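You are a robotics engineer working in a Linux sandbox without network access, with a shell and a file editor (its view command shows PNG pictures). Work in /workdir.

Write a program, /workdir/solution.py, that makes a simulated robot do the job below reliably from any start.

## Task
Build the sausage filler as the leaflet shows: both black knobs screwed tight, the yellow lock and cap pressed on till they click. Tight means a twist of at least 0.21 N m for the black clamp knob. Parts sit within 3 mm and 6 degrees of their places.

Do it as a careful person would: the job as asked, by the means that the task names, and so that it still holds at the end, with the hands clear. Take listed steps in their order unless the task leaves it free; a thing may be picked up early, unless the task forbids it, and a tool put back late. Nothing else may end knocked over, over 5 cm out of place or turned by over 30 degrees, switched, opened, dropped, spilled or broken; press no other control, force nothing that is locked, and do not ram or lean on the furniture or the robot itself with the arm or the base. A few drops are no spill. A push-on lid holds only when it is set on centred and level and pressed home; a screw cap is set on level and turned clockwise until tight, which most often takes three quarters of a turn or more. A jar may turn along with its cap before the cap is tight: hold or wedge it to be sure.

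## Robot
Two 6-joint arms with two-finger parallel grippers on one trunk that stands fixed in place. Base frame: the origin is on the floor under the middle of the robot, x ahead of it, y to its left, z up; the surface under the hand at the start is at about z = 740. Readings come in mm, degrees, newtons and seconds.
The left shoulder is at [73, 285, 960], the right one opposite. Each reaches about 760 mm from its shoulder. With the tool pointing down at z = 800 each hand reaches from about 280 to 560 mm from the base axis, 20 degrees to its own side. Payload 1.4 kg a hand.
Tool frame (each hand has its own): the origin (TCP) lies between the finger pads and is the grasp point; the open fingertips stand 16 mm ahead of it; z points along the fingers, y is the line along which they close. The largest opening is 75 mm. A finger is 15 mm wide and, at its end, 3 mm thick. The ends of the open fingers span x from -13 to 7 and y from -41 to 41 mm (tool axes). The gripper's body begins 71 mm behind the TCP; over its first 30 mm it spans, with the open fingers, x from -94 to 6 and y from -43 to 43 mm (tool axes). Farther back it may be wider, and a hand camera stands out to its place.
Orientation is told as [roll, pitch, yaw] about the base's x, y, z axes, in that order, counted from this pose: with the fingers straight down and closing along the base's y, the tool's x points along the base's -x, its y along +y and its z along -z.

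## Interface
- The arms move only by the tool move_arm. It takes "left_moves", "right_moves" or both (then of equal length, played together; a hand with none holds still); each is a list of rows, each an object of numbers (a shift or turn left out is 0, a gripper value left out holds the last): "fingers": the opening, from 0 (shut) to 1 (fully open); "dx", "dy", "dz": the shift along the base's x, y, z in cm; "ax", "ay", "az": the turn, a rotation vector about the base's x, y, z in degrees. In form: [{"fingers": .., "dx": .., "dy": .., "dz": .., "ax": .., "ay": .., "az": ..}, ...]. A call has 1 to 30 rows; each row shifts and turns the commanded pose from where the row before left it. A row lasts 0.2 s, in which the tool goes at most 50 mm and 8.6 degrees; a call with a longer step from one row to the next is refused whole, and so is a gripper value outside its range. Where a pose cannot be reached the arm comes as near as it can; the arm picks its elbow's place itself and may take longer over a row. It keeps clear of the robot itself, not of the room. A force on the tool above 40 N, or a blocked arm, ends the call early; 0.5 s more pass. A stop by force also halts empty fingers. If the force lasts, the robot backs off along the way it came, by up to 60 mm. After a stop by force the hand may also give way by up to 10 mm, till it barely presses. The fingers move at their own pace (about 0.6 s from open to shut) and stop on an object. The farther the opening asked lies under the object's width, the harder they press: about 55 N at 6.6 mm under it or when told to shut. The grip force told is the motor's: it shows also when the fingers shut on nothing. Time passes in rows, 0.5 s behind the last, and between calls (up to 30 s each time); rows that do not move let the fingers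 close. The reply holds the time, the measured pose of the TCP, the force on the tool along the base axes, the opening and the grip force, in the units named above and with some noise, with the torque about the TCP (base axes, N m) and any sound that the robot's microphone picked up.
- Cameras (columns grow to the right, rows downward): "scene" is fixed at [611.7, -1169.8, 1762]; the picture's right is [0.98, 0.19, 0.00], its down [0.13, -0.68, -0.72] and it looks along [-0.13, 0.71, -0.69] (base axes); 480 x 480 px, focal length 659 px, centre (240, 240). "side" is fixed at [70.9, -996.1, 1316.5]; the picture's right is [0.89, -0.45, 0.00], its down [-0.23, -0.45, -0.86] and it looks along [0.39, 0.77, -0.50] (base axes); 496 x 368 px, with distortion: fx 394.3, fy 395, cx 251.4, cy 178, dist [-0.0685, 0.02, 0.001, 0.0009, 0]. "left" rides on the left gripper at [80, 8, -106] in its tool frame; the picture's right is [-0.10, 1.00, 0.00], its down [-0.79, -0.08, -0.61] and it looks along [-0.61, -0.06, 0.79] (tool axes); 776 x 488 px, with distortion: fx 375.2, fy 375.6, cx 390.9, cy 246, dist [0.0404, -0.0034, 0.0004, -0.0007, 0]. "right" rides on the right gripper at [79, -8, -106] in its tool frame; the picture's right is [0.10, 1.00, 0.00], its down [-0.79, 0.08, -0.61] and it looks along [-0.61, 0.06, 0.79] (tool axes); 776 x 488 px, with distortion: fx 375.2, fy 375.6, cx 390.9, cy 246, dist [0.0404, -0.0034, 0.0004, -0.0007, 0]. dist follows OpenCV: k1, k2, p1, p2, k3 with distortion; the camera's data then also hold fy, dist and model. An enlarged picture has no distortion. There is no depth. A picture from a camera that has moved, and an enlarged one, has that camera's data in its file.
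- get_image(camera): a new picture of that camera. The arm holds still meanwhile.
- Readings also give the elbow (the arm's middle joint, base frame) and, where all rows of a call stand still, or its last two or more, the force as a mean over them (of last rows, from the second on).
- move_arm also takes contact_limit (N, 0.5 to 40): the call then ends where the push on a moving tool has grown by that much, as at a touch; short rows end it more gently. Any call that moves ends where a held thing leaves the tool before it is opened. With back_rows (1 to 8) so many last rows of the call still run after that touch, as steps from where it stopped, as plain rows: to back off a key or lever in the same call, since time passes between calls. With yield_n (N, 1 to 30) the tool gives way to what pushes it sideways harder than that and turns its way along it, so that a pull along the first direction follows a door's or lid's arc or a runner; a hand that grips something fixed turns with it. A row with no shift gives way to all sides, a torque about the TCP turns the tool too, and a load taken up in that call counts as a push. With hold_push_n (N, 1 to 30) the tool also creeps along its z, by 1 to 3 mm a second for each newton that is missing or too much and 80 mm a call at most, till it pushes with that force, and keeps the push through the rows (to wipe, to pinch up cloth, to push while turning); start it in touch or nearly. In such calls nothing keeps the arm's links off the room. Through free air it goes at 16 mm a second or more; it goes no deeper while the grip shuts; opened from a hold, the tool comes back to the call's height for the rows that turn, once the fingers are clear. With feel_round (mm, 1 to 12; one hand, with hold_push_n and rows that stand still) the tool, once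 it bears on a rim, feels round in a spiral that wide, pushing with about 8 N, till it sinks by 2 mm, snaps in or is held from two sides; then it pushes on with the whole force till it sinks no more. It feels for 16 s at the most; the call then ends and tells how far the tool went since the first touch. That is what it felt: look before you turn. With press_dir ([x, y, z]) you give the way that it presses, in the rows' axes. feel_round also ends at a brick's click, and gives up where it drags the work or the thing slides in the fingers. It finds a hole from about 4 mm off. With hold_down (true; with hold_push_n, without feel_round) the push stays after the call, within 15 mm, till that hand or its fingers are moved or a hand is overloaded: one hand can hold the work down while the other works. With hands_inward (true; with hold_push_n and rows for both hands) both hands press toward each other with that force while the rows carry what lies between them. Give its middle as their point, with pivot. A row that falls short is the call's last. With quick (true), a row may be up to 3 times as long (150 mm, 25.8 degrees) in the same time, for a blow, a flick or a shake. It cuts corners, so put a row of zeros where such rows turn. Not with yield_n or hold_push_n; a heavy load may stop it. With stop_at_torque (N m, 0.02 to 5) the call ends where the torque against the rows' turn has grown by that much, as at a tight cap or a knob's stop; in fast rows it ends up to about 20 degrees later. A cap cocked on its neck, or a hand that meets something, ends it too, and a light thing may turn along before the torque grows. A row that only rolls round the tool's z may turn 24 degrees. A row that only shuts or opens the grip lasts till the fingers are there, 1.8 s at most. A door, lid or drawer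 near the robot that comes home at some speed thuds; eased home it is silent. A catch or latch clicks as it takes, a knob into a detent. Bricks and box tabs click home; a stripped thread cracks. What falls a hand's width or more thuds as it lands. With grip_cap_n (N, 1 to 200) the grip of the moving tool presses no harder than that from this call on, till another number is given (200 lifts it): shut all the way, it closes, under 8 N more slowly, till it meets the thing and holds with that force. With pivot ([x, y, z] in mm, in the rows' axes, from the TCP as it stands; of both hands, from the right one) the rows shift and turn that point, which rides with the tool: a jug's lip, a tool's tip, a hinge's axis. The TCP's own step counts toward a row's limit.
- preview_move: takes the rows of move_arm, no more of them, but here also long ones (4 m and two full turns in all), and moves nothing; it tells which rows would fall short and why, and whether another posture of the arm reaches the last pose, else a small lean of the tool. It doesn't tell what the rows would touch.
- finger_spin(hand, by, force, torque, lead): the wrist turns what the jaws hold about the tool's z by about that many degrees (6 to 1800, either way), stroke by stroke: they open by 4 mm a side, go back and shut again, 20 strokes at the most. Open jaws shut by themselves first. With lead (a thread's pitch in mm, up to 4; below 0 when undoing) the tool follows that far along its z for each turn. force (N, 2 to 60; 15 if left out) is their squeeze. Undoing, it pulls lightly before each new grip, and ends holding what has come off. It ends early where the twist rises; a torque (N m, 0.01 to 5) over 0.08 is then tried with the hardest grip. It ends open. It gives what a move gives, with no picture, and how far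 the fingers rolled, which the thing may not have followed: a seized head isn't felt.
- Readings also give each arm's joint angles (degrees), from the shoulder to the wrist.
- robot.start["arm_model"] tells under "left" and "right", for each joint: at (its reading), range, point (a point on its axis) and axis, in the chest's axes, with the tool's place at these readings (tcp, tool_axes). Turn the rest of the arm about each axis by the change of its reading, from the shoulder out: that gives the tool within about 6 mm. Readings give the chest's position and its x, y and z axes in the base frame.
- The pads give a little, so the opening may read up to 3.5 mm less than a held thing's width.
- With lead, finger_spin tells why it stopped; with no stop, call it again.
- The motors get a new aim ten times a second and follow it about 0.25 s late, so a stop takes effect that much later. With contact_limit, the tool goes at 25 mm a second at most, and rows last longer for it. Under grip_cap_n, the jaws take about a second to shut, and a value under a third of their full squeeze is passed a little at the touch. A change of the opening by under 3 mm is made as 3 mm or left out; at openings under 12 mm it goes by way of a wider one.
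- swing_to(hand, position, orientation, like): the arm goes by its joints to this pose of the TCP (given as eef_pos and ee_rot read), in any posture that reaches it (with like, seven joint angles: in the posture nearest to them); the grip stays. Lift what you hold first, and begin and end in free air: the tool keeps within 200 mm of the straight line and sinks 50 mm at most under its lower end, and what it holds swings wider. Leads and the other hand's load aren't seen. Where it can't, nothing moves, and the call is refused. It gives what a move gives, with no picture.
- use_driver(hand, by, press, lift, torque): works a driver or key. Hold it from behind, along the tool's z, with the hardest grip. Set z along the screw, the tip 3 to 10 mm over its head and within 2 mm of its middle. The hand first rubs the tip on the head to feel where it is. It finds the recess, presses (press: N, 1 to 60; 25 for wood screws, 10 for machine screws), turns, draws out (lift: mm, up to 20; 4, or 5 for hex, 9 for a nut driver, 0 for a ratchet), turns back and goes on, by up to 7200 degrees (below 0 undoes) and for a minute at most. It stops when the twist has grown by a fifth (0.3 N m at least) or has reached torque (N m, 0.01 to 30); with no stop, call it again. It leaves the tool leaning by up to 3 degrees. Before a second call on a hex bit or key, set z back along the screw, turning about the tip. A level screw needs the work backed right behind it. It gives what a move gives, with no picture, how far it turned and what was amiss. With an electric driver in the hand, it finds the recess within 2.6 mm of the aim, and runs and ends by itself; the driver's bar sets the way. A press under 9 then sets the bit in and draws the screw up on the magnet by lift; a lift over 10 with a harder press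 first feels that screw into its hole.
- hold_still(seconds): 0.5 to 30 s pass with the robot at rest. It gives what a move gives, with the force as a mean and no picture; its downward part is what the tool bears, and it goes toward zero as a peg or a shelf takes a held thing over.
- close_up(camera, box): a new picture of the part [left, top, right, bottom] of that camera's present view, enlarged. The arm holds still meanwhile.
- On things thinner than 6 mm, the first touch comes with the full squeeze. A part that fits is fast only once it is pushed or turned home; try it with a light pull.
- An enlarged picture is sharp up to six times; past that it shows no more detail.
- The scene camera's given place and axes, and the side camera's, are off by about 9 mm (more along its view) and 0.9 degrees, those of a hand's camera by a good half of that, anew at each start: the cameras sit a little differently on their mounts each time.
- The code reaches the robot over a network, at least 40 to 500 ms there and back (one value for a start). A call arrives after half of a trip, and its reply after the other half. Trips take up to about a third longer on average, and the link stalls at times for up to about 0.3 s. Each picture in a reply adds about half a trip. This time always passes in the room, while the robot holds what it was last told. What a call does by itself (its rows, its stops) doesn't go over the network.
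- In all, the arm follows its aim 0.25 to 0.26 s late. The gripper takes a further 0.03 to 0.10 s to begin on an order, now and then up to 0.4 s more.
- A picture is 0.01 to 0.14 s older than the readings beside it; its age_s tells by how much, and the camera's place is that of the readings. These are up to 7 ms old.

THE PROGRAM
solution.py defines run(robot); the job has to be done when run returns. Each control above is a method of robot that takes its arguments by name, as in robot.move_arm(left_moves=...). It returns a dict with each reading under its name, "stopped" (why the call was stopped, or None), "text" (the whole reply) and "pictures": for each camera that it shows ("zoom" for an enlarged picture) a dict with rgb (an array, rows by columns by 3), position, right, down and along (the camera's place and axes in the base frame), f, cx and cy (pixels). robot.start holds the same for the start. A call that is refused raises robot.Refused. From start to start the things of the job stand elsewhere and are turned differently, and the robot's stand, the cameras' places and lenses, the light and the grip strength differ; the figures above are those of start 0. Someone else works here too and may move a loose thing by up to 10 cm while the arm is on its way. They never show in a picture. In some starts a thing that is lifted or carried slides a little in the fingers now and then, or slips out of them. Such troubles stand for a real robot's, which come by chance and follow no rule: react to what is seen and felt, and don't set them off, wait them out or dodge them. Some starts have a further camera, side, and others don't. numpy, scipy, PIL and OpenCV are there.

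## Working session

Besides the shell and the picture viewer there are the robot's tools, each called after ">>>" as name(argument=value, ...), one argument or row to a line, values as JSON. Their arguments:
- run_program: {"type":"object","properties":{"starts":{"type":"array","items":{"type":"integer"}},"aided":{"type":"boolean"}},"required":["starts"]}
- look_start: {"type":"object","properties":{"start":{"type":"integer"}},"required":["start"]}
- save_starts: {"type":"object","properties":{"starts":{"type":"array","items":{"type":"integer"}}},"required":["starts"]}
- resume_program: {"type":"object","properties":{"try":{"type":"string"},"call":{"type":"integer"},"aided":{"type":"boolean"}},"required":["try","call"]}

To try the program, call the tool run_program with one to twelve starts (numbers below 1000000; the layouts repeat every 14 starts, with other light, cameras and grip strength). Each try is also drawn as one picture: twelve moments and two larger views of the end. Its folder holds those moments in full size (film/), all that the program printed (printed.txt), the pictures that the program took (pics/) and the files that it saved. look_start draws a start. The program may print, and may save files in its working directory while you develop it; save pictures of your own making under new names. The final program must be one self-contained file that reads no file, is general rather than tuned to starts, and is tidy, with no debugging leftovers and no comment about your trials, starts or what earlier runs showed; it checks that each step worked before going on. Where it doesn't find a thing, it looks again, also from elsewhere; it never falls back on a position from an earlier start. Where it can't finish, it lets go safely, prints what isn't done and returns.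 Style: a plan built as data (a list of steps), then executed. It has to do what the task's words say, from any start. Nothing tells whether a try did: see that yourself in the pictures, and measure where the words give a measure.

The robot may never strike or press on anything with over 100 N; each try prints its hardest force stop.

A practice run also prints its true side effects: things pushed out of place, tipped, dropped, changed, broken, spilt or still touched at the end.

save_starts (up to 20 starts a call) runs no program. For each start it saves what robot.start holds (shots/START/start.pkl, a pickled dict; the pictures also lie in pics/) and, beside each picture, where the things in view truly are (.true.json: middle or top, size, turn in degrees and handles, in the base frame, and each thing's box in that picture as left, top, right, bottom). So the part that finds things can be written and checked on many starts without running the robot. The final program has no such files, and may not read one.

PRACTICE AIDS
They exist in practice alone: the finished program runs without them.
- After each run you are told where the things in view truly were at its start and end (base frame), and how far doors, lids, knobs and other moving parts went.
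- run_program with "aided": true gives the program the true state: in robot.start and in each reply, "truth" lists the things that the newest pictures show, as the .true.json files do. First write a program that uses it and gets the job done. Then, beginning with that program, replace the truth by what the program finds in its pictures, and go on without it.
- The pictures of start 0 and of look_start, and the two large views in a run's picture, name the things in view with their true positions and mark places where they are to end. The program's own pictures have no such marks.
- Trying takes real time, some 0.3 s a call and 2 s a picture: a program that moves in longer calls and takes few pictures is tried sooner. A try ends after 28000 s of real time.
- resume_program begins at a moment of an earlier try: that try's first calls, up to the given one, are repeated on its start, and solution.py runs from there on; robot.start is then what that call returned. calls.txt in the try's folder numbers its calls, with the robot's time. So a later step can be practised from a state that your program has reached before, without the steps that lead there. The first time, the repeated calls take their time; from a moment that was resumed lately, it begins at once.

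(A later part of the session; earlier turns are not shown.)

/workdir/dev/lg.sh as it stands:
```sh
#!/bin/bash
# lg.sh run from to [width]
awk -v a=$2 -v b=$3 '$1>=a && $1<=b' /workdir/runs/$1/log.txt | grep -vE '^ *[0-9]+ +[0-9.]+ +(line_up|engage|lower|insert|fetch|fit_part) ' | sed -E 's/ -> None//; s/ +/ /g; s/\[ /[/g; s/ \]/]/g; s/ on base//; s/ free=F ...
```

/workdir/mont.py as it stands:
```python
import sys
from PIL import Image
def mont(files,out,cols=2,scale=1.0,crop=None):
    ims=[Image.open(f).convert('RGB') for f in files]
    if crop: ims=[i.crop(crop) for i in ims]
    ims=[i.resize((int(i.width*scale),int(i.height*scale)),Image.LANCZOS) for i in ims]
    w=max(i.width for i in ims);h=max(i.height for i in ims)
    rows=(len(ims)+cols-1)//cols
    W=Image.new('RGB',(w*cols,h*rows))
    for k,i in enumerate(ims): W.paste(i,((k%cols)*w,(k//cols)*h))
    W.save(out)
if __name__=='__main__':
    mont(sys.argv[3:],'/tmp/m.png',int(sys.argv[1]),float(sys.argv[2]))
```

>>> run_program(
  starts=[1,2,3,4,8,9,12,20],
  aided=true,
)

```text
start 1: the program ran to its end; ended at 766 s after 350 calls; force stops 0; side effects: none; picture: runs/041_start1/film.png
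truly, at the start (base frame, mm): sausage filler base middle [628.0, 18.0, 841.0], turned 117.0 degrees; filling nozzle middle [362.0, 250.0, 753.0], turned -151.0 degrees; blue sealing ring middle [472.0, 436.0, 756.0], turned -92.0 degrees; filler barrel middle [711.0, 269.0, 795.0], turned -87.0 degrees; piston middle [603.0, 468.0, 829.0], turned 171.0 degrees; red bridge middle [690.0, -201.0, 761.0], turned -94.0 degrees; nylon washer middle [390.0, -120.0, 742.0], turned 51.0 degrees; nylon washer middle [349.0, -279.0, 742.0], turned -119.0 degrees; hand wheel middle [462.0, -336.0, 747.0], turned -156.0 degrees; yellow nozzle lock middle [385.0, 143.0, 746.0], turned 2.0 degrees; black clamp knob middle [409.0, -39.0, 748.0], turned -16.0 degrees; black clamp knob middle [517.0, -130.0, 748.0], turned 10.0 degrees; yellow spindle cap middle [524.0, -224.0, 748.0], turned -111.0 degrees; washer rest middle [440.0, -140.0, 747.0], turned -90.0 degrees; nozzle rest middle [480.0, 220.0, 748.0], turned -90.0 degrees; lock rest middle [440.0, 310.0, 746.0], turned -90.0 degrees
truly, at the end (base frame, mm): sausage filler base middle [399.0, 71.0, 841.0], turned 80.0 degrees; filling nozzle middle [494.0, 54.0, 773.0], turned 80.0 degrees; blue sealing ring middle [472.0, 436.0, 756.0], turned -92.0 degrees; filler barrel middle [711.0, 269.0, 795.0], turned -87.0 degrees; piston middle [603.0, 468.0, 829.0], turned 171.0 degrees; red bridge middle [690.0, -201.0, 761.0], turned -94.0 degrees; nylon washer middle [390.0, -120.0, 742.0], turned 51.0 degrees; nylon washer middle [349.0, -279.0, 742.0], turned -119.0 degrees; hand wheel middle [462.0, -336.0, 747.0], turned -156.0 degrees; yellow nozzle lock middle [453.0, 60.0, 814.0], turned -99.0 degrees; black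 clamp knob middle [393.0, -228.0, 748.0], turned -32.0 degrees; black clamp knob middle [517.0, -130.0, 748.0], turned 10.0 degrees; yellow spindle cap middle [524.0, -224.0, 748.0], turned -111.0 degrees; nozzle rest middle [480.0, 220.0, 748.0], turned -90.0 degrees; washer rest middle [440.0, -140.0, 747.0], turned -90.0 degrees; lock rest middle [440.0, 310.0, 746.0], turned -90.0 degrees
310 the yellow lock has not clicked.
350 the yellow lock has not clicked.
FAILED press (yellow lock)
calls 350 clock 766 cpu 91

start 2: the program ran to its end; ended at 1799 s after 856 calls; force stops 0; side effects: none; picture: runs/041_start2/film.png
truly, at the start (base frame, mm): sausage filler base middle [399.0, -200.0, 841.0], turned 6.0 degrees; filling nozzle middle [223.0, -71.0, 753.0], turned -180.0 degrees; blue sealing ring middle [434.0, 220.0, 756.0], turned -61.0 degrees; filler barrel middle [675.0, -46.0, 795.0], turned 122.0 degrees; piston middle [571.0, 132.0, 829.0], turned 86.0 degrees; red bridge middle [438.0, -487.0, 761.0], turned -120.0 degrees; nylon washer middle [456.0, -364.0, 742.0], turned -70.0 degrees; nylon washer middle [222.0, -260.0, 742.0], turned -176.0 degrees; hand wheel middle [297.0, -608.0, 747.0], turned 117.0 degrees; yellow nozzle lock middle [379.0, 97.0, 746.0], turned 86.0 degrees; black clamp knob middle [209.0, -207.0, 748.0], turned -174.0 degrees; black clamp knob middle [561.0, -263.0, 748.0], turned -161.0 degrees; yellow spindle cap middle [526.0, -366.0, 748.0], turned -60.0 degrees; lock rest middle [290.0, 60.0, 746.0], turned -90.0 degrees; nozzle rest middle [330.0, -30.0, 748.0], turned -90.0 degrees; washer rest middle [290.0, -390.0, 747.0], turned -90.0 degrees
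truly, at the end (base frame, mm): sausage filler base middle [399.0, -200.0, 841.0], turned 6.0 degrees; filling nozzle middle [409.0, -296.0, 773.0], turned 6.0 degrees; blue sealing ring middle [399.0, -195.0, 797.0], turned -79.0 degrees; filler barrel middle [399.0, -195.0, 854.0], turned 126.0 degrees; piston middle [400.0, -195.0, 888.0], turned 97.0 degrees; red bridge middle [399.0, -195.0, 914.0], turned -174.0 degrees; nylon washer middle [471.0, -187.0, 921.0], turned -51.0 degrees; nylon washer middle [326.0, -203.0, 921.0], turned -156.0 degrees; hand wheel middle [400.0, -195.0, 959.0], turned -173.0 degrees; yellow nozzle lock middle [405.0, -253.0, 807.0], turned -174.0 degrees; black clamp knob middle [327.0, -202.0, 932.0], turned 88.0 degrees; black clamp knob middle [470.0, -187.0, 932.0], turned -164.0 degrees; yellow spindle cap middle [400.0, -195.0, 975.0], turned -22.0 degrees; washer rest middle [290.0, -390.0, 747.0], turned -90.0 degrees; bridge rest middle [439.0, -487.0, 748.0], turned -120.0 degrees; seal board middle [433.0, 226.0, 747.0], turned -60.0 degrees
calls 856 clock 1799 cpu 184

start 3: the program ran to its end; ended at 2177 s after 941 calls; force stops 0; side effects: none; picture: runs/041_start3/film.png
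truly, at the start (base frame, mm): sausage filler base middle [385.0, -169.0, 841.0], turned -104.0 degrees; filling nozzle middle [314.0, 267.0, 753.0], turned -23.0 degrees; blue sealing ring middle [416.0, 243.0, 756.0], turned -92.0 degrees; filler barrel middle [506.0, 56.0, 795.0], turned -116.0 degrees; piston middle [601.0, -206.0, 829.0], turned -39.0 degrees; red bridge middle [531.0, -411.0, 761.0], turned -95.0 degrees; nylon washer middle [261.0, -321.0, 742.0], turned -47.0 degrees; nylon washer middle [352.0, -494.0, 742.0], turned -95.0 degrees; hand wheel middle [475.0, -564.0, 747.0], turned 86.0 degrees; yellow nozzle lock middle [644.0, 170.0, 746.0], turned -9.0 degrees; black clamp knob middle [257.0, -181.0, 748.0], turned -107.0 degrees; black clamp knob middle [636.0, -338.0, 748.0], turned -21.0 degrees; yellow spindle cap middle [355.0, -419.0, 748.0], turned 120.0 degrees; lock rest middle [340.0, 110.0, 746.0], turned -90.0 degrees; nozzle rest middle [380.0, 20.0, 748.0], turned -90.0 degrees; washer rest middle [340.0, -340.0, 747.0], turned -90.0 degrees
truly, at the end (base frame, mm): sausage filler base middle [423.0, -148.0, 841.0], turned -79.0 degrees; filling nozzle middle [328.0, -166.0, 773.0], turned -79.0 degrees; blue sealing ring middle [429.0, -146.0, 797.0], turned -110.0 degrees; filler barrel middle [429.0, -147.0, 854.0], turned -149.0 degrees; piston middle [430.0, -147.0, 888.0], turned 11.0 degrees; red bridge middle [429.0, -147.0, 914.0], turned 101.0 degrees; nylon washer middle [415.0, -75.0, 921.0], turned 40.0 degrees; nylon washer middle [442.0, -217.0, 921.0], turned -56.0 degrees; hand wheel middle [429.0, -147.0, 959.0], turned 102.0 degrees; yellow nozzle lock middle [370.0, -158.0, 807.0], turned 101.0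 degrees; black clamp knob middle [415.0, -76.0, 932.0], turned 173.0 degrees; black clamp knob middle [442.0, -218.0, 932.0], turned -19.0 degrees; yellow spindle cap middle [430.0, -147.0, 975.0], turned 160.0 degrees; washer rest middle [340.0, -340.0, 747.0], turned -90.0 degrees; seal board middle [416.0, 235.0, 747.0], turned -92.0 degrees; bridge rest middle [531.0, -411.0, 748.0], turned -95.0 degrees
136 the yellow lock is not where it was.
calls 941 clock 2177 cpu 209

start 4: the program ran to its end; ended at 1411 s after 659 calls; force stops 0; side effects: wf piston is still touched; picture: runs/041_start4/film.png
truly, at the start (base frame, mm): sausage filler base middle [633.0, 46.0, 841.0], turned -81.0 degrees; filling nozzle middle [372.0, 139.0, 753.0], turned 28.0 degrees; blue sealing ring middle [429.0, 407.0, 756.0], turned -89.0 degrees; filler barrel middle [629.0, 332.0, 795.0], turned 14.0 degrees; piston middle [695.0, 490.0, 829.0], turned 23.0 degrees; red bridge middle [631.0, -174.0, 761.0], turned -72.0 degrees; nylon washer middle [369.0, -46.0, 742.0], turned -31.0 degrees; nylon washer middle [420.0, 37.0, 742.0], turned -162.0 degrees; hand wheel middle [414.0, -331.0, 747.0], turned 141.0 degrees; yellow nozzle lock middle [480.0, 20.0, 746.0], turned 71.0 degrees; black clamp knob middle [465.0, 103.0, 748.0], turned 175.0 degrees; black clamp knob middle [501.0, -204.0, 748.0], turned 2.0 degrees; yellow spindle cap middle [422.0, -45.0, 748.0], turned -37.0 degrees; lock rest middle [440.0, 310.0, 746.0], turned -90.0 degrees; nozzle rest middle [480.0, 220.0, 748.0], turned -90.0 degrees; seal board middle [429.0, 407.0, 747.0], turned -89.0 degrees
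truly, at the end (base frame, mm): sausage filler base middle [431.0, 94.0, 841.0], turned 13.0 degrees; filling nozzle middle [452.0, -1.0, 773.0], turned 13.0 degrees; blue sealing ring middle [430.0, 99.0, 797.0], turned -138.0 degrees; filler barrel middle [428.0, 99.0, 855.0], turned -46.0 degrees; piston middle [428.0, 103.0, 1002.0], turned 7.0 degrees; red bridge middle [631.0, -174.0, 761.0], turned -72.0 degrees; nylon washer middle [355.0, -166.0, 742.0], turned -43.0 degrees; nylon washer middle [507.0, 312.0, 742.0], turned -121.0 degrees; hand wheel middle [414.0, -331.0, 747.0], turned 141.0 degrees; yellow nozzle lock middle [442.0, 41.0, 807.0], turned -166.0 degrees; black clamp knob middle [369.0, 261.0, 748.0], turned -163.0 degrees; black clamp knob middle [501.0, -204.0, 748.0], turned 2.0 degrees; yellow spindle cap middle [429.0, -236.0, 748.0], turned -64.0 degrees; nozzle rest middle [480.0, 220.0, 748.0], turned -90.0 degrees; washer rest middle [440.0, -140.0, 747.0], turned -90.0 degrees; lock rest middle [440.0, 310.0, 746.0], turned -90.0 degrees
383 the piston cannot be taken.
659 the piston does not go in.
FAILED fit part (piston)
calls 659 clock 1411 cpu 153

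start 8: the program ran to its end; ended at 700 s after 320 calls; force stops 0; side effects: none; picture: runs/041_start8/film.png
truly, at the start (base frame, mm): sausage filler base middle [532.0, -52.0, 841.0], turned 114.0 degrees; filling nozzle middle [357.0, -88.0, 753.0], turned 135.0 degrees; blue sealing ring middle [363.0, 319.0, 756.0], turned -94.0 degrees; filler barrel middle [723.0, 117.0, 795.0], turned 129.0 degrees; piston middle [525.0, 323.0, 829.0], turned -74.0 degrees; red bridge middle [503.0, -338.0, 761.0], turned -93.0 degrees; nylon washer middle [280.0, -36.0, 742.0], turned -109.0 degrees; nylon washer middle [370.0, 3.0, 742.0], turned -152.0 degrees; hand wheel middle [300.0, -469.0, 747.0], turned -148.0 degrees; yellow nozzle lock middle [236.0, -105.0, 746.0], turned -86.0 degrees; black clamp knob middle [248.0, -207.0, 748.0], turned 2.0 degrees; black clamp knob middle [387.0, -373.0, 748.0], turned -171.0 degrees; yellow spindle cap middle [599.0, -259.0, 748.0], turned -20.0 degrees; washer rest middle [340.0, -240.0, 747.0], turned -90.0 degrees; nozzle rest middle [380.0, 120.0, 748.0], turned -90.0 degrees; lock rest middle [340.0, 210.0, 746.0], turned -90.0 degrees
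truly, at the end (base frame, mm): sausage filler base middle [403.0, -87.0, 841.0], turned 36.0 degrees; filling nozzle middle [460.0, -166.0, 773.0], turned 36.0 degrees; blue sealing ring middle [400.0, -84.0, 802.0], turned -117.0 degrees; filler barrel middle [723.0, 117.0, 795.0], turned 129.0 degrees; piston middle [525.0, 323.0, 829.0], turned -74.0 degrees; red bridge middle [503.0, -338.0, 761.0], turned -93.0 degrees; nylon washer middle [404.0, -456.0, 742.0], turned 178.0 degrees; nylon washer middle [405.0, -249.0, 742.0], turned 165.0 degrees; hand wheel middle [300.0, -469.0, 747.0], turned -148.0 degrees; yellow nozzle lock middle [435.0, -131.0, 807.0], turned 35.0 degrees; black clamp knob middle [248.0, -207.0, 748.0], turned 2.0 degrees; black clamp knob middle [387.0, -373.0, 748.0], turned -171.0 degrees; yellow spindle cap middle [599.0, -259.0, 748.0], turned -20.0 degrees; washer rest middle [340.0, -240.0, 747.0], turned -90.0 degrees; nozzle rest middle [380.0, 120.0, 748.0], turned -90.0 degrees; lock rest middle [340.0, 210.0, 746.0], turned -90.0 degrees
278 no hand has the room to press.
320 no hand has the room to press.
FAILED fit part (blue ring)
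calls 320 clock 695 cpu 97

start 9: the program ran to its end; ended at 1138 s after 536 calls; force stops 0; side effects: wf lock is still touched; picture: runs/041_start9/film.png
truly, at the start (base frame, mm): sausage filler base middle [637.0, 7.0, 841.0], turned -83.0 degrees; filling nozzle middle [542.0, -178.0, 753.0], turned -54.0 degrees; blue sealing ring middle [481.0, 302.0, 756.0], turned -104.0 degrees; filler barrel middle [680.0, -190.0, 795.0], turned 45.0 degrees; piston middle [605.0, 266.0, 829.0], turned 9.0 degrees; red bridge middle [628.0, -384.0, 761.0], turned -84.0 degrees; nylon washer middle [459.0, -52.0, 742.0], turned 57.0 degrees; nylon washer middle [533.0, -257.0, 742.0], turned 20.0 degrees; hand wheel middle [437.0, -536.0, 747.0], turned -142.0 degrees; yellow nozzle lock middle [385.0, -35.0, 746.0], turned 134.0 degrees; black clamp knob middle [553.0, -338.0, 748.0], turned -172.0 degrees; black clamp knob middle [419.0, -111.0, 748.0], turned -148.0 degrees; yellow spindle cap middle [402.0, -173.0, 748.0], turned 173.0 degrees; washer rest middle [440.0, -290.0, 747.0], turned -90.0 degrees; lock rest middle [440.0, 160.0, 746.0], turned -90.0 degrees; nozzle rest middle [480.0, 70.0, 748.0], turned -90.0 degrees
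truly, at the end (base frame, mm): sausage filler base middle [425.0, -76.0, 841.0], turned 36.0 degrees; filling nozzle middle [482.0, -155.0, 773.0], turned 36.0 degrees; blue sealing ring middle [481.0, 302.0, 756.0], turned -104.0 degrees; filler barrel middle [565.0, -544.0, 795.0], turned -6.0 degrees; piston middle [605.0, 266.0, 829.0], turned 9.0 degrees; red bridge middle [628.0, -384.0, 761.0], turned -84.0 degrees; nylon washer middle [351.0, -361.0, 742.0], turned 12.0 degrees; nylon washer middle [533.0, -257.0, 742.0], turned 20.0 degrees; hand wheel middle [437.0, -536.0, 747.0], turned -142.0 degrees; yellow nozzle lock middle [388.0, -12.0, 816.0], turned 43.0 degrees; black clamp knob middle [553.0, -338.0, 748.0], turned -172.0 degrees; black clamp knob middle [479.0, -390.0, 748.0], turned 162.0 degrees; yellow spindle cap middle [397.0, -404.0, 748.0], turned 140.0 degrees; nozzle rest middle [472.0, 72.0, 748.0], turned -94.0 degrees; lock rest middle [440.0, 160.0, 746.0], turned -90.0 degrees; seal board middle [481.0, 302.0, 747.0], turned -104.0 degrees
260 the fingers missed the yellow lock.
536 the yellow lock does not go in.
FAILED fit part (yellow lock)
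calls 536 clock 1138 cpu 113

start 12: the program ran to its end; ended at 1639 s after 819 calls; force stops 0; side effects: none; picture: runs/041_start12/film.png
truly, at the start (base frame, mm): sausage filler base middle [515.0, -150.0, 841.0], turned -90.0 degrees; filling nozzle middle [713.0, -99.0, 753.0], turned 99.0 degrees; blue sealing ring middle [414.0, 255.0, 756.0], turned -68.0 degrees; filler barrel middle [363.0, -158.0, 795.0], turned -177.0 degrees; piston middle [597.0, 29.0, 829.0], turned 157.0 degrees; red bridge middle [564.0, -402.0, 761.0], turned -86.0 degrees; nylon washer middle [348.0, -46.0, 742.0], turned 108.0 degrees; nylon washer middle [327.0, -505.0, 742.0], turned 58.0 degrees; hand wheel middle [363.0, -552.0, 747.0], turned 58.0 degrees; yellow nozzle lock middle [685.0, 146.0, 746.0], turned -19.0 degrees; black clamp knob middle [451.0, -312.0, 748.0], turned -161.0 degrees; black clamp knob middle [576.0, -595.0, 748.0], turned -179.0 degrees; yellow spindle cap middle [564.0, -283.0, 748.0], turned 61.0 degrees; lock rest middle [390.0, 110.0, 746.0], turned -90.0 degrees; nozzle rest middle [430.0, 20.0, 748.0], turned -90.0 degrees; washer rest middle [390.0, -340.0, 747.0], turned -90.0 degrees
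truly, at the end (base frame, mm): sausage filler base middle [410.0, -167.0, 841.0], turned -31.0 degrees; filling nozzle middle [360.0, -250.0, 773.0], turned -31.0 degrees; blue sealing ring middle [414.0, -163.0, 797.0], turned -127.0 degrees; filler barrel middle [412.0, -162.0, 854.0], turned -176.0 degrees; piston middle [412.0, -163.0, 888.0], turned 149.0 degrees; red bridge middle [413.0, -163.0, 914.0], turned -31.0 degrees; nylon washer middle [352.0, -126.0, 921.0], turned 99.0 degrees; nylon washer middle [474.0, -200.0, 921.0], turned 101.0 degrees; hand wheel middle [485.0, 117.0, 747.0], turned 121.0 degrees; yellow nozzle lock middle [382.0, -213.0, 807.0], turned 149.0 degrees; black clamp knob middle [474.0, -200.0, 932.0], turned -154.0 degrees; black clamp knob middle [636.0, -606.0, 748.0], turned 178.0 degrees; yellow spindle cap middle [564.0, -283.0, 748.0], turned 61.0 degrees; washer rest middle [390.0, -340.0, 747.0], turned -90.0 degrees; seal board middle [414.0, 263.0, 747.0], turned -68.0 degrees
790 the black knob is not where it was.
819 the black knob cannot be moved.
FAILED fit part (black knob)
calls 819 clock 1639 cpu 184

start 20: the program ran to its end; ended at 836 s after 346 calls; force stops 0; side effects: none; picture: runs/041_start20/film.png
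truly, at the start (base frame, mm): sausage filler base middle [577.0, -36.0, 841.0], turned 105.0 degrees; filling nozzle middle [304.0, -78.0, 753.0], turned 175.0 degrees; blue sealing ring middle [344.0, 358.0, 756.0], turned -107.0 degrees; filler barrel middle [586.0, 172.0, 795.0], turned -57.0 degrees; piston middle [529.0, 322.0, 829.0], turned -133.0 degrees; red bridge middle [572.0, -250.0, 761.0], turned -103.0 degrees; nylon washer middle [320.0, 13.0, 746.0], turned 7.0 degrees; nylon washer middle [440.0, -92.0, 742.0], turned -21.0 degrees; hand wheel middle [369.0, -391.0, 747.0], turned -180.0 degrees; yellow nozzle lock middle [423.0, 220.0, 746.0], turned -128.0 degrees; black clamp knob middle [478.0, -283.0, 748.0], turned 123.0 degrees; black clamp knob middle [417.0, -40.0, 748.0], turned -69.0 degrees; yellow spindle cap middle [515.0, -463.0, 748.0], turned -138.0 degrees; nozzle rest middle [329.0, 45.0, 748.0], turned -107.0 degrees; washer rest middle [340.0, -240.0, 747.0], turned -90.0 degrees; lock rest middle [340.0, 210.0, 746.0], turned -90.0 degrees
truly, at the end (base frame, mm): sausage filler base middle [429.0, -107.0, 841.0], turned 22.0 degrees; filling nozzle middle [465.0, -196.0, 773.0], turned 22.0 degrees; blue sealing ring middle [426.0, -103.0, 802.0], turned -130.0 degrees; filler barrel middle [586.0, 172.0, 795.0], turned -57.0 degrees; piston middle [529.0, 322.0, 829.0], turned -133.0 degrees; red bridge middle [568.0, -258.0, 761.0], turned -99.0 degrees; nylon washer middle [320.0, 13.0, 746.0], turned 7.0 degrees; nylon washer middle [404.0, -290.0, 742.0], turned -46.0 degrees; hand wheel middle [369.0, -391.0, 747.0], turned -180.0 degrees; yellow nozzle lock middle [449.0, -157.0, 807.0], turned 21.0 degrees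; black clamp knob middle [478.0, -283.0, 748.0], turned 123.0 degrees; black clamp knob middle [254.0, 2.0, 748.0], turned -36.0 degrees; yellow spindle cap middle [515.0, -463.0, 748.0], turned -138.0 degrees; washer rest middle [340.0, -240.0, 747.0], turned -90.0 degrees; nozzle rest middle [329.0, 45.0, 748.0], turned -107.0 degrees; bridge rest middle [567.0, -260.0, 748.0], turned -98.0 degrees
304 no hand has the room to press.
346 no hand has the room to press.
FAILED fit part (blue ring)
calls 346 clock 829 cpu 117
```

```bash
cd /workdir; ls runs | tail -9; grep -n '####\|!!!!' runs/041_start1/log.txt | cut -c1-170; dev/lg.sh 041_start1 225 350 190 | tail -75
```

```text
040_start7
041_start1
041_start12
041_start2
041_start20
041_start3
041_start4
041_start8
041_start9
3:  56  107.3 #### checkpoint before step 1 cpu 27
119: 164  405.2 #### checkpoint before step 2 cpu 62
122: 164  405.2 #### checkpoint before step 3 cpu 62
191: 226  524.5 #### checkpoint before step 4 cpu 71
254: 292  640.9 #### checkpoint before step 5 cpu 85
269: 310  692.2  !!!! Setback: the yellow lock has not clicked. press < do
286: 350  766.4  !!!! Setback: the yellow lock has not clicked. press < do
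287: 350  766.4 #### FAILED press (yellow lock)
288: 350  766.4 #### checkpoint before step 5 cpu 91
 234 547.7 settle left [352.2 375.8 757.9] [0 0 0] 2.20 3 miss [-0.4 -0.7 -1 -0 0.2 -0.1] F [0 3 4]
 237 551.8 sight_held left 6 -> True sup 0.59/100 open 39 err [-2.8 1.4 -0.4] tilt 103.9
 237 551.8 =take -> True opening 39.0
 239 568.4 drive left [40.6 39.3 140.5 -75.1 119.8 7.9] -> True q [41 39 140 -75 120 8] F [-2 3 4]
 240 568.4 sight_held left 8 -> False sup 0.00/0 open 39 err [2.8 2.1 -0.2] tilt 0.4
 241 575.9 drive right [22.1 10.7 110.9 28.3 58.5 -70.4] -> True q [22 11 111 28 58 -70] F [0 -1 3]
 241 575.9 watch left [0 -59 66.6] 21 right
 243 575.9 sight_held left 4 <<run_path>.View object at 0x7f34bf917850> -> False sup 0.00/0 open 39 err [3.3 2.3 0.3] tilt 0.4
 245 575.9 compare left yellow lock [0 -59 66.6] -> True sup 0.78/564 0.57/150 true [-2.6 -59.3 87] relerr [3.4 1.5 -2.9] base [1.8 -0.6 0.3 0.3] tilt 0.9/167 yaw -1.4/-180
 246 579.2 glide left [444.6 61.3 819.4] 4 -> True miss [-0.3 -0.8 0.2 0 0.1 0] F [-1 3 5]
 247 581.4 settle left [445.5 60.5 818.8] [6.2 1.3 10.9] 2.00 5 True miss [-0.3 1.5 -1.4 0.3 0.2 0.5] F [-2 2 5]
 249 581.4 sight_held left 4 <<run_path>.View object at 0x7f34d7771150> -> False sup 0.00/0 open 39 err [0.4 2.8 -3.3] tilt 0.8
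 251 581.4 compare left yellow lock [0 -59 66.6] None -> True sup 0.82/456 0.59/134 true [-5 -62.8 82] relerr [3.1 2.9 -8.6] base [1.8 -1.3 0.7 0.4] tilt 0.7/166 yaw -1.2/-179
 256 590.2 settle left [446.4 60 823.6] [10.8 1.1 10.9] 0.60 5 True miss [0 1.1 -1 0.1 -0.5 0.9] F [1 -0 -6]
 257 592.8 dip miss [-0.7 0.9 -1 0.3 0.4 0.1] dq [0.02, 1.47, -0.08, -0.74, -0.03, -0.08] F [-2 1 5]
 257 592.8 =engage -> [0 -59 59.6] offset [-1 0.6 3.1 0.5 0.1 -0.9]
 257 592.8 =lower -> True offset [-1 0.6 3.1 0.5 0.1 -0.9]
 258 594.2 glide left [444.8 60.1 816.4] -> True miss [0.3 0.7 -0.1 -0.1 0 0] F [-1 2 4]
 260 597.9 let_go left  30 
 264 597.9 compare left yellow lock [-0 -59 73.4] -> True sup 0.81/501 0.65/182 true [-5.2 -61.8 74] relerr [5.5 0.1 -8.3] base [-1.4 -0.9 1.7 0.1] tilt 2.9/180 yaw 6.2/-173
 264 597.9 inspect left yellow lock  -> True hue 0.00/0 0.00/0 0.33/55 0.58/55
 264 597.9 grasp left yellow lock  21.79
 266 607 settle left [442.3 61.2 829.3] [0 0 0] 2.00 2 miss [0.5 1.4 -0.5 0.1 -0.3 0.2] F [0 1 -4]
 267 609.4 glide left [442.3 61.2 813.3] 6 -> True miss [-1.5 1.5 -1.8 0.4 0.2 -0.1] F [1 -2 4]
 268 611 settle left [442.3 61.2 813.3] [0 0 0] 2.20 3 miss [-0.9 0.3 -1 -0.1 0.3 -0.2] F [1 1 6]
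 271 614.1 sight_held left 6 -> True sup 0.78/91 open 39.3 err [-1.8 2.2 -0.2] tilt 1.3
 273 614.1 sight_held left 4 <<run_path>.View object at 0x7f34bf916850> -> True sup 0.82/59 open 39.3 err [-2.4 2 0] tilt 4.6
 275 614.1 compare left yellow lock [0 -59 66.6] -> True sup 0.81/804 0.62/235 true [1.8 -61.5 93] relerr [0.5 4.9 -0.6] base [2.8 1.3 -0.2 0.1] tilt 5.8/179 yaw 6.1/-174
 276 620.8 glide left [445.9 63.4 819.3] 4 -> True miss [0.6 -2.1 2.4 -0.6 -0.5 0.1] F [-4 3 2]
 277 622.3 settle left [446.9 62.6 818.7] [3.4 0.9 12.5] 2.00 5 True miss [-1 -0.1 -1.5 0 -0.1 0.3] F [-4 3 4]
 279 622.3 sight_held left 4 <<run_path>.View object at 0x7f34bf9177d0> -> True sup 0.88/51 open 39.3 err [-2.9 4 -1.6] tilt 14.7
 281 622.3 compare left yellow lock [0 -59 66.6] None -> True sup 0.84/612 0.72/196 true [-1.6 -65.2 77] relerr [2.9 2.9 -6.3] base [-0.4 0.6 4.7 0.2] tilt 13.2/174 yaw -0.9/-180
 284 633.2 settle left [446.8 61 827.5] [5.6 1.3 12.9] 0.60 5 True miss [-0.1 -0.3 0.2 -0.2 -0 -0.4] F [-0 0 -4]
 285 635.8 dip miss [-2.2 0.9 -0.7 0.3 0.4 -0.1] dq [-0.07, 1.24, -0.14, -0.57, 0.02, -0.04] F [-5 3 3]
 285 635.8 =engage -> [0 -59 59.6] offset [0.5 -1.2 2.8 0.1 -0.3 0.4]
 285 635.8 =lower -> True offset [0.5 -1.2 2.8 0.1 -0.3 0.4]
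 286 637.1 glide left [447.1 61.9 819.8] -> True miss [-0.4 -0 -0.1 0.1 0.1 -0] F [-4 2 4]
 288 640.9 let_go left  30 
 292 640.9 compare left yellow lock [-0 -59 73.4] -> True sup 0.75/705 0.58/270 true [-1.5 -60.1 74] relerr [1.5 0.9 -5.7] base [4.2 -0.8 0.2 0.2] tilt 1.5/180 yaw 1.2/-179
 292 640.9 inspect left yellow lock  -> True hue 0.80/56 0.84/56 0.32/63 0.49/63
 292 640.9 #### checkpoint before step 5 cpu 85
 292 640.9 do press yellow lock
 292 640.9 press press yellow lock
 293 648.4 drive right [-40 -5.1 97.4 81.7 90.5 -25] -> True q [-40 -5 98 82 91 -25] F [-1 1 -2]
 295 661.3 drive left [-40 -5.1 97.4 81.7 90.5 -25] -> True q [-40 -5 97 82 91 -25] F [0 -1 -4]
 297 668.1 drive left [30.2 54.2 54.6 63.4 89.9 0.2] -> True q [31 55 53 64 90 0] F [-11 6 -1]
 298 668.1 sight_work left -> True sup 0.67/281 base err [1.5 1.4 0 -0 0 0.2]
 304 678 settle left [456.2 61.9 842.7] [0 0 16] 1.00 miss [-1.4 0.5 -1.8 0.1 -0.6 0.1] F [-6 3 2]
 305 681.2 glide left [456.2 61.9 836.7] 2 -> True miss [-2.3 0.5 -8 0.1 0.4 -0.2] F [11 -6 1]
 306 684 glide left [456.2 61.9 835.9] 2 rest=4 force=[-0 -0 -8] -> True miss [-0.8 0.4 -6.5 -0.1 0.2 0] F [4 -1 22]
 307 686.5 glide left [456.2 61.9 835.9] 2 rest=4 force=[-0 -0 -15] -> True miss [2.6 -0.8 0.4 -0.8 -0.8 0.2] F [-2 1 30]
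 308 688.2 ! move_arm {} stopped in row 6 (left hand): the arm was blocked (hand on something outside); the commanded pose is now the measured one
 308 688.2 dip miss [-2.1 -0.4 -7.5 -0 0.1 -0] dq [-0.33, -0.53, -0.88, 0.28, -0.24, -0.1] F [1 -1 4]
 308 688.2 glide left [456.2 61.9 835.9] 2 rest=4 force=[-0 -0 -22] -> False miss [-2.1 -0.4 -7.5 -0 0.1 -0] F [1 -1 4]
 309 690 glide left [458.3 62.3 843.4] rest=5 -> True miss [0.1 0.4 -0.6 0.1 0.1 0] F [-0 -1 4]
 310 692.2 !!!! Setback: the yellow lock has not clicked press < do
 310 692.2 back_out
 316 705.3 ! swing_to {'hand': 'left', 'position': [207.33639501872148, 451.18235051053966, 1031.2073423484985], 'orientation': [1.6971525749220486, -2.542903911248417, 15.541659035962855], 
 316 705.3 drive left [-40 -5.1 97.4 81.7 90.5 -25] -> True q [-41 -5 100 81 91 -26] F [1 0 -3]
 316 705.3 look_round
 338 736.9 =look_round base err [0.2 2.3 0 0 0 0.3] at [394.3 74.2] yaw 80 lacks []
 338 736.9 press press yellow lock
 339 745.9 drive left [30.2 52.7 57.5 62.1 89.9 0.2] -> True q [31 53 56 63 90 0] F [-10 7 -2]
 340 745.9 sight_work left -> True sup 0.69/290 base err [1.8 1.9 0.5 -0 0 0.3]
 344 752.5 settle left [456.5 62.4 843.2] [0 0 16] 1.00 miss [-0.7 0.5 -1.7 -0 -0.4 -0.2] F [0 -0 3]
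 345 755.5 glide left [456.5 62.4 837.2] 2 -> True miss [-0.7 -0.5 -7.2 0.4 0.4 -0.2] F [10 -6 3]
 346 758.2 glide left [456.5 62.4 836.4] 2 rest=4 force=[-0 -0 -8] -> True miss [-0.3 -0.6 -6.2 0.2 0.2 -0.1] F [-4 2 19]
 347 760.8 glide left [456.5 62.4 836.4] 2 rest=4 force=[-0 -0 -15] -> True miss [2.9 -2.4 0.7 -0.6 -1 -0] F [-1 1 30]
 348 762.4 ! move_arm {} stopped in row 6 (left hand): the arm was blocked (hand on something outside); the commanded pose is now the measured one
 348 762.4 dip miss [-0.2 0.5 -7 0.2 0.2 0.1] dq [0.1, -0.96, -0.08, -0.4, -0.02, 0.03] F [-1 -1 5]
 348 762.4 glide left [456.5 62.4 836.4] 2 rest=4 force=[-0 -0 -22] -> False miss [-0.2 0.5 -7 0.2 0.2 0.1] F [-1 -1 5]
 349 764.2 glide left [456.7 61.9 843.4] rest=5 -> True miss [-0.3 -0.2 -0.8 0.1 -0.1 -0] F [1 -2 3]
 350 766.4 !!!! Setback: the yellow lock has not clicked press < do
 350 766.4 #### FAILED press (yellow lock)
 350 766.4 #### checkpoint before step 5 cpu 91
```

```bash
cd /workdir; dev/lg.sh 041_start1 226 238 220; ls runs/041_start1/ov | awk -F_ '$1>=226 && $1<=246' | tr '\n' ' '; grep -h "compare.*yellow lock" runs/041_start2/log.txt | tail -2 | cut -c1-220; python3 mont.py 2 0.9 $(ls runs/041_start1/ov/02{2[7-9],3[0-9],40}_* 2>/dev/null)
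```

```text
 226 524.5 compare left nozzle [0 -101.6 34] -> True sup 0.87/699 0.80/265 true [-0.2 -101.5 33] relerr [0.5 -0.2 0.4] base [1.8 1 -0.4 0.1] tilt 91.4/1 yaw -0.1/0
 226 524.5 inspect left nozzle  -> True hue 0.97/66 0.99/68 0.85/68 0.84/68
 226 524.5 #### checkpoint before step 4 cpu 71
 226 524.5 do fit_part yellow lock
 226 524.5 left_at_work fit_part yellow lock
 226 524.5 bring fit_part yellow lock
 226 524.5 uncover Kind(name='yellow lock', shape=<<run_path>.Shape object at 0
 226 524.5 take yellow lock Move(left tilt 26->64 cost 3.7)
 227 530.5 drive right [-40 -5.1 97.4 81.7 90.5 -25] -> True q [-40 -6 98 82 91 -25] F [4 -1 3]
 228 536.5 drive left [-40 -5.1 97.4 81.7 90.5 -25] -> True q [-40 -5 97 82 91 -25] F [4 1 3]
 230 542.9 drive left [-34 35 114.3 40.6 66 67.5] -> True q [-34 35 114 41 66 68] F [-1 2 4]
 231 542.9 sight left yellow lock  16 -> True sup 0.44/116 err [-0.2 -2.4 1] est [285.1 92.3 8.8] true [288.6 91.6 6] tilt 90.0/90 yaw -165.4/14.0
 232 545.3 glide left [352.2 375.8 773.9] -> True miss [0.9 0.7 0.9 0.3 -0.2 -0.4] F [-0 1 3]
 233 545.3 sight left yellow lock  5 -> False sup 0.37/231 err [-0.2 -2.4 1] est [285.1 92.3 8.8] true [288.6 91.6 6] tilt 90.0/90 yaw -165.4/14.0
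 233 545.3 grasp left yellow lock  40.00
 233 545.3 settle left [352.2 375.8 773.9] [0 0 0] 2.00 2 miss [0.9 0.3 0.8 0.2 -0.3 -0.4] F [-0 1 3]
 234 547.7 glide left [352.2 375.8 757.9] 6 -> True miss [-0.4 -0.7 -1 -0 0.2 -0.1] F [0 3 4]
 234 547.7 settle left [352.2 375.8 757.9] [0 0 0] 2.20 3 miss [-0.4 -0.7 -1 -0 0.2 -0.1] F [0 3 4]
 237 551.8 sight_held left 6 -> True sup 0.59/100 open 39 err [-2.8 1.4 -0.4] tilt 103.9
 237 551.8 =take -> True opening 39.0
0226_cmp.jpg 0231_sight.jpg 0233_sight.jpg 0237_held.jpg 0240_held.jpg 0243_held.jpg 0245_cmp.jpg  148  358.0     compare right yellow lock [  0.  -59.   66.6] None -> True sup 0.86/1213 0.92/352 true [  2.3 -59.5  76. ] relerr [-0.3 -0.2  0.4] base [-1.2 -0.9  1.8 -0.9] tilt 1.1/1 yaw -179.8/-180
 157  374.4    compare right yellow lock [ -0.  -58.9  73.4] -> True sup 0.85/1223 0.90/336 true [  0.4 -58.3  68. ] relerr [-0.3 -0.6  0.3] base [-1.4  0.5  2.6 -0.8] tilt 0.2/0 yaw -179.8/-180
```

View /tmp/m.png

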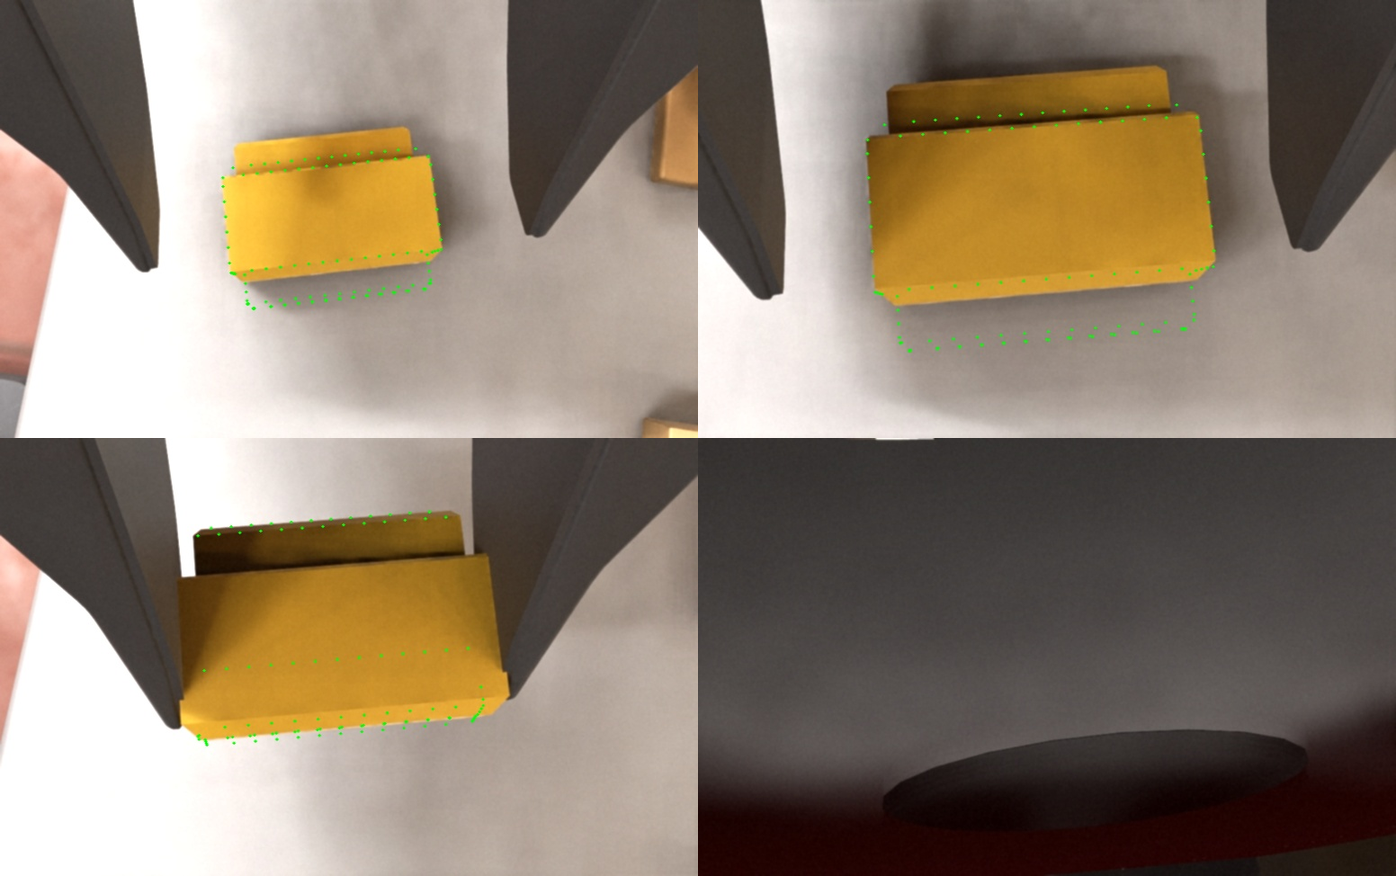

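```bash
cd /workdir; grep -n '####\|!!!!\|MOVED' runs/041_start9/log.txt | cut -c1-170; dev/lg.sh 041_start9 245 345 200 | grep -v ' drive \| settle ' | head -70
```

```text
3:  54  100.8 #### checkpoint before step 1 cpu 35
117: 160  349.8     MOVED sausage filler base [636.0, 6.0, 842.0] [616.0, -47.0, 841.0]
129: 171  379.4     MOVED sausage filler base [616.0, -47.0, 841.0] [588.0, -48.0, 842.0]
131: 172  383.6     MOVED sausage filler base [588.0, -48.0, 842.0] [529.0, -84.0, 841.0]
134: 174  390.8     MOVED sausage filler base [521.0, -82.0, 841.0] [425.0, -76.0, 841.0]
141: 180  403.4 #### checkpoint before step 2 cpu 61
144: 180  403.4 #### checkpoint before step 3 cpu 61
204: 247  534.2 #### checkpoint before step 4 cpu 72
221: 260  566.1  !!!! Setback: the fingers missed the yellow lock. grasp < take < fetch < bring < fit_part < do
336: 536 1137.7  !!!! Setback: the yellow lock does not go in. engage < insert < fit_part < do
337: 536 1137.7 #### FAILED fit part (yellow lock)
338: 536 1137.7 #### checkpoint before step 4 cpu 113
 247 534.2 compare right nozzle [0 -101.6 34] -> True sup 0.88/990 0.79/340 true [-0.3 -102.4 33] relerr [0.5 0.8 0.4] base [-1 -0.7 -0.3 -0.3] tilt 92.2/1 yaw -0.1/0
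 247 534.2 inspect right nozzle  -> True hue 0.73/125 0.73/125 0.97/39 0.97/39
 247 534.2 #### checkpoint before step 4 cpu 72
 247 534.2 do fit_part yellow lock
 247 534.2 left_at_work fit_part yellow lock
 247 534.2 bring fit_part yellow lock
 247 534.2 uncover Kind(name='yellow lock', shape=<<run_path>.Shape object at 0
 247 534.2 take yellow lock Move(left tilt 26->64 cost 4.8)
 252 551.1 sight left yellow lock  16 -> True sup 0.91/122 err [-1.6 -1.5 0.3] est [30.5 131 6.7] true [32.1 131.1 6] tilt 90.0/90 yaw -52.6/-53.0
 253 553.6 glide left [364.3 47.6 773.2] -> True miss [2.6 -1.1 1.8 -0.2 -0.3 -0.1] F [0 1 2]
 254 553.6 sight left yellow lock  5 -> True sup 0.69/229 err [1.6 -5.8 3] est [30.6 125.6 9.4] true [32.1 131.1 6] tilt 90.0/90 yaw -53.0/-53.0
 254 553.6 grasp left yellow lock  40.00
 256 558.3 glide left [367.5 43.4 759.9] 6 -> True miss [-2.4 2.2 -11.3 -0.1 0.9 0.3] F [-4 3 8]
 260 566.1 !!!! Setback: the fingers missed the yellow lock grasp < take < fetch < bring < fit_part < do
 260 566.1 back_out
 268 584.3 look_round
 291 617.8 =look_round base err [-0.7 -5.3 0 -0 -0 -174.5] at [421.4 -77.2] yaw -139 lacks []
 291 617.8 left_at_work fit_part yellow lock
 291 617.8 bring fit_part yellow lock
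 291 617.8 uncover Kind(name='yellow lock', shape=<<run_path>.Shape object at 0
 291 617.8 take yellow lock Move(right tilt 36->54 cost 4.8)
 294 631.3 sight right yellow lock  16 -> True sup 0.93/86 err [1.6 1.6 0.3] est [-58.8 -126.6 6.3] true [40.6 127.4 6] tilt 90.0/90 yaw -53.3/-53.0
 295 634 glide right [371.7 49.2 773.3] -> True miss [-1.9 -4 -3.4 -0.3 0.2 -1] F [0 -0 3]
 296 634 sight right yellow lock  5 -> True sup 0.94/102 err [1.5 1.5 0.4] est [-58.7 -126.6 6.4] true [40.6 127.4 6] tilt 90.0/90 yaw -53.3/-53.0
 296 634 grasp right yellow lock  40.00
 299 639.7 glide right [371.6 49.2 757.4] 6 -> True miss [-3.1 -4 -2.8 -0.4 0 -0.6] F [-0 -1 4]
 303 644.9 sight_held right 6 -> True sup 0.94/68 open 38.9 err [0.9 1.9 1] tilt 90.1
 303 644.9 =take -> True opening 38.9
 306 655.1 sight_held right 8 -> True sup 0.99/68 open 38.9 err [-2.5 -0.2 0.8] tilt 0.8
 307 670.2 watch right [0 -59 66.6] 21 left
 309 670.2 sight_held right 4 <<run_path>.View object at 0x7f552cc36350> -> True sup 0.95/68 open 38.9 err [-1.7 0.1 1.7] tilt 1.0
 311 670.2 compare right yellow lock [0 -59 66.6] -> True sup 0.39/1403 0.87/285 true [-2.5 56.2 91] relerr [-4.2 -115.5 3.4] base [-1.8 -5 -1.6 -174.1] tilt 1.5/1 yaw 178.9/5
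 312 675 glide right [372.3 -23.7 826.4] 4 -> True miss [-4 -5.1 -10.2 -0.6 1.2 0.5] F [2 4 -1]
 319 686.5 sight_held right 4 <<run_path>.View object at 0x7f552cc37650> -> True sup 0.96/68 open 38.9 err [-1.6 0.4 1.8] tilt 1.5
 321 686.5 compare right yellow lock [0 -59 66.6] None -> True sup 0.41/1291 0.87/285 true [-1 60 83] relerr [-7.7 -123.6 3.4] base [-1.3 -5 -2.4 -174] tilt 1.1/1 yaw 179.5/5
 327 703.7 dip miss [-1.4 -4.4 2.2 0.6 -0.2 -0.1] dq [0.13, 4.37, -2.84, 1.73, 0.07, 0.04] F [-2 -6 2]
 328 706.7 dip miss [-3.3 -3.7 -0.3 0.4 0 0.1] dq [-0.15, -0.33, -3.04, 1.85, 0.2, 0.04] F [-0 -2 -3]
 335 719.4 sight_held right 4 <<run_path>.View object at 0x7f552a9626d0> -> True sup 0.96/67 open 38.9 err [-1.5 0 2] tilt 1.2
 337 719.4 compare right yellow lock [0 -59 66.6] None -> True sup 0.43/1231 0.85/289 true [-0.2 59.4 78] relerr [-9 -120.8 2] base [-1.1 -3.6 -1.9 -173.6] tilt 1.5/1 yaw 179.3/6
 343 735.9 dip miss [-0.4 -4.6 3 -0 -0.1 -0.2] dq [0.23, 2.83, -1.92, 0.68, -0.13, -0.06] F [-2 -8 3]
 344 739.1 dip miss [-2.9 -3.5 0.9 0 -0 0.1] dq [-0.14, -0.75, -2.4, 1.12, 0.01, -0.04] F [2 6 -4]
```

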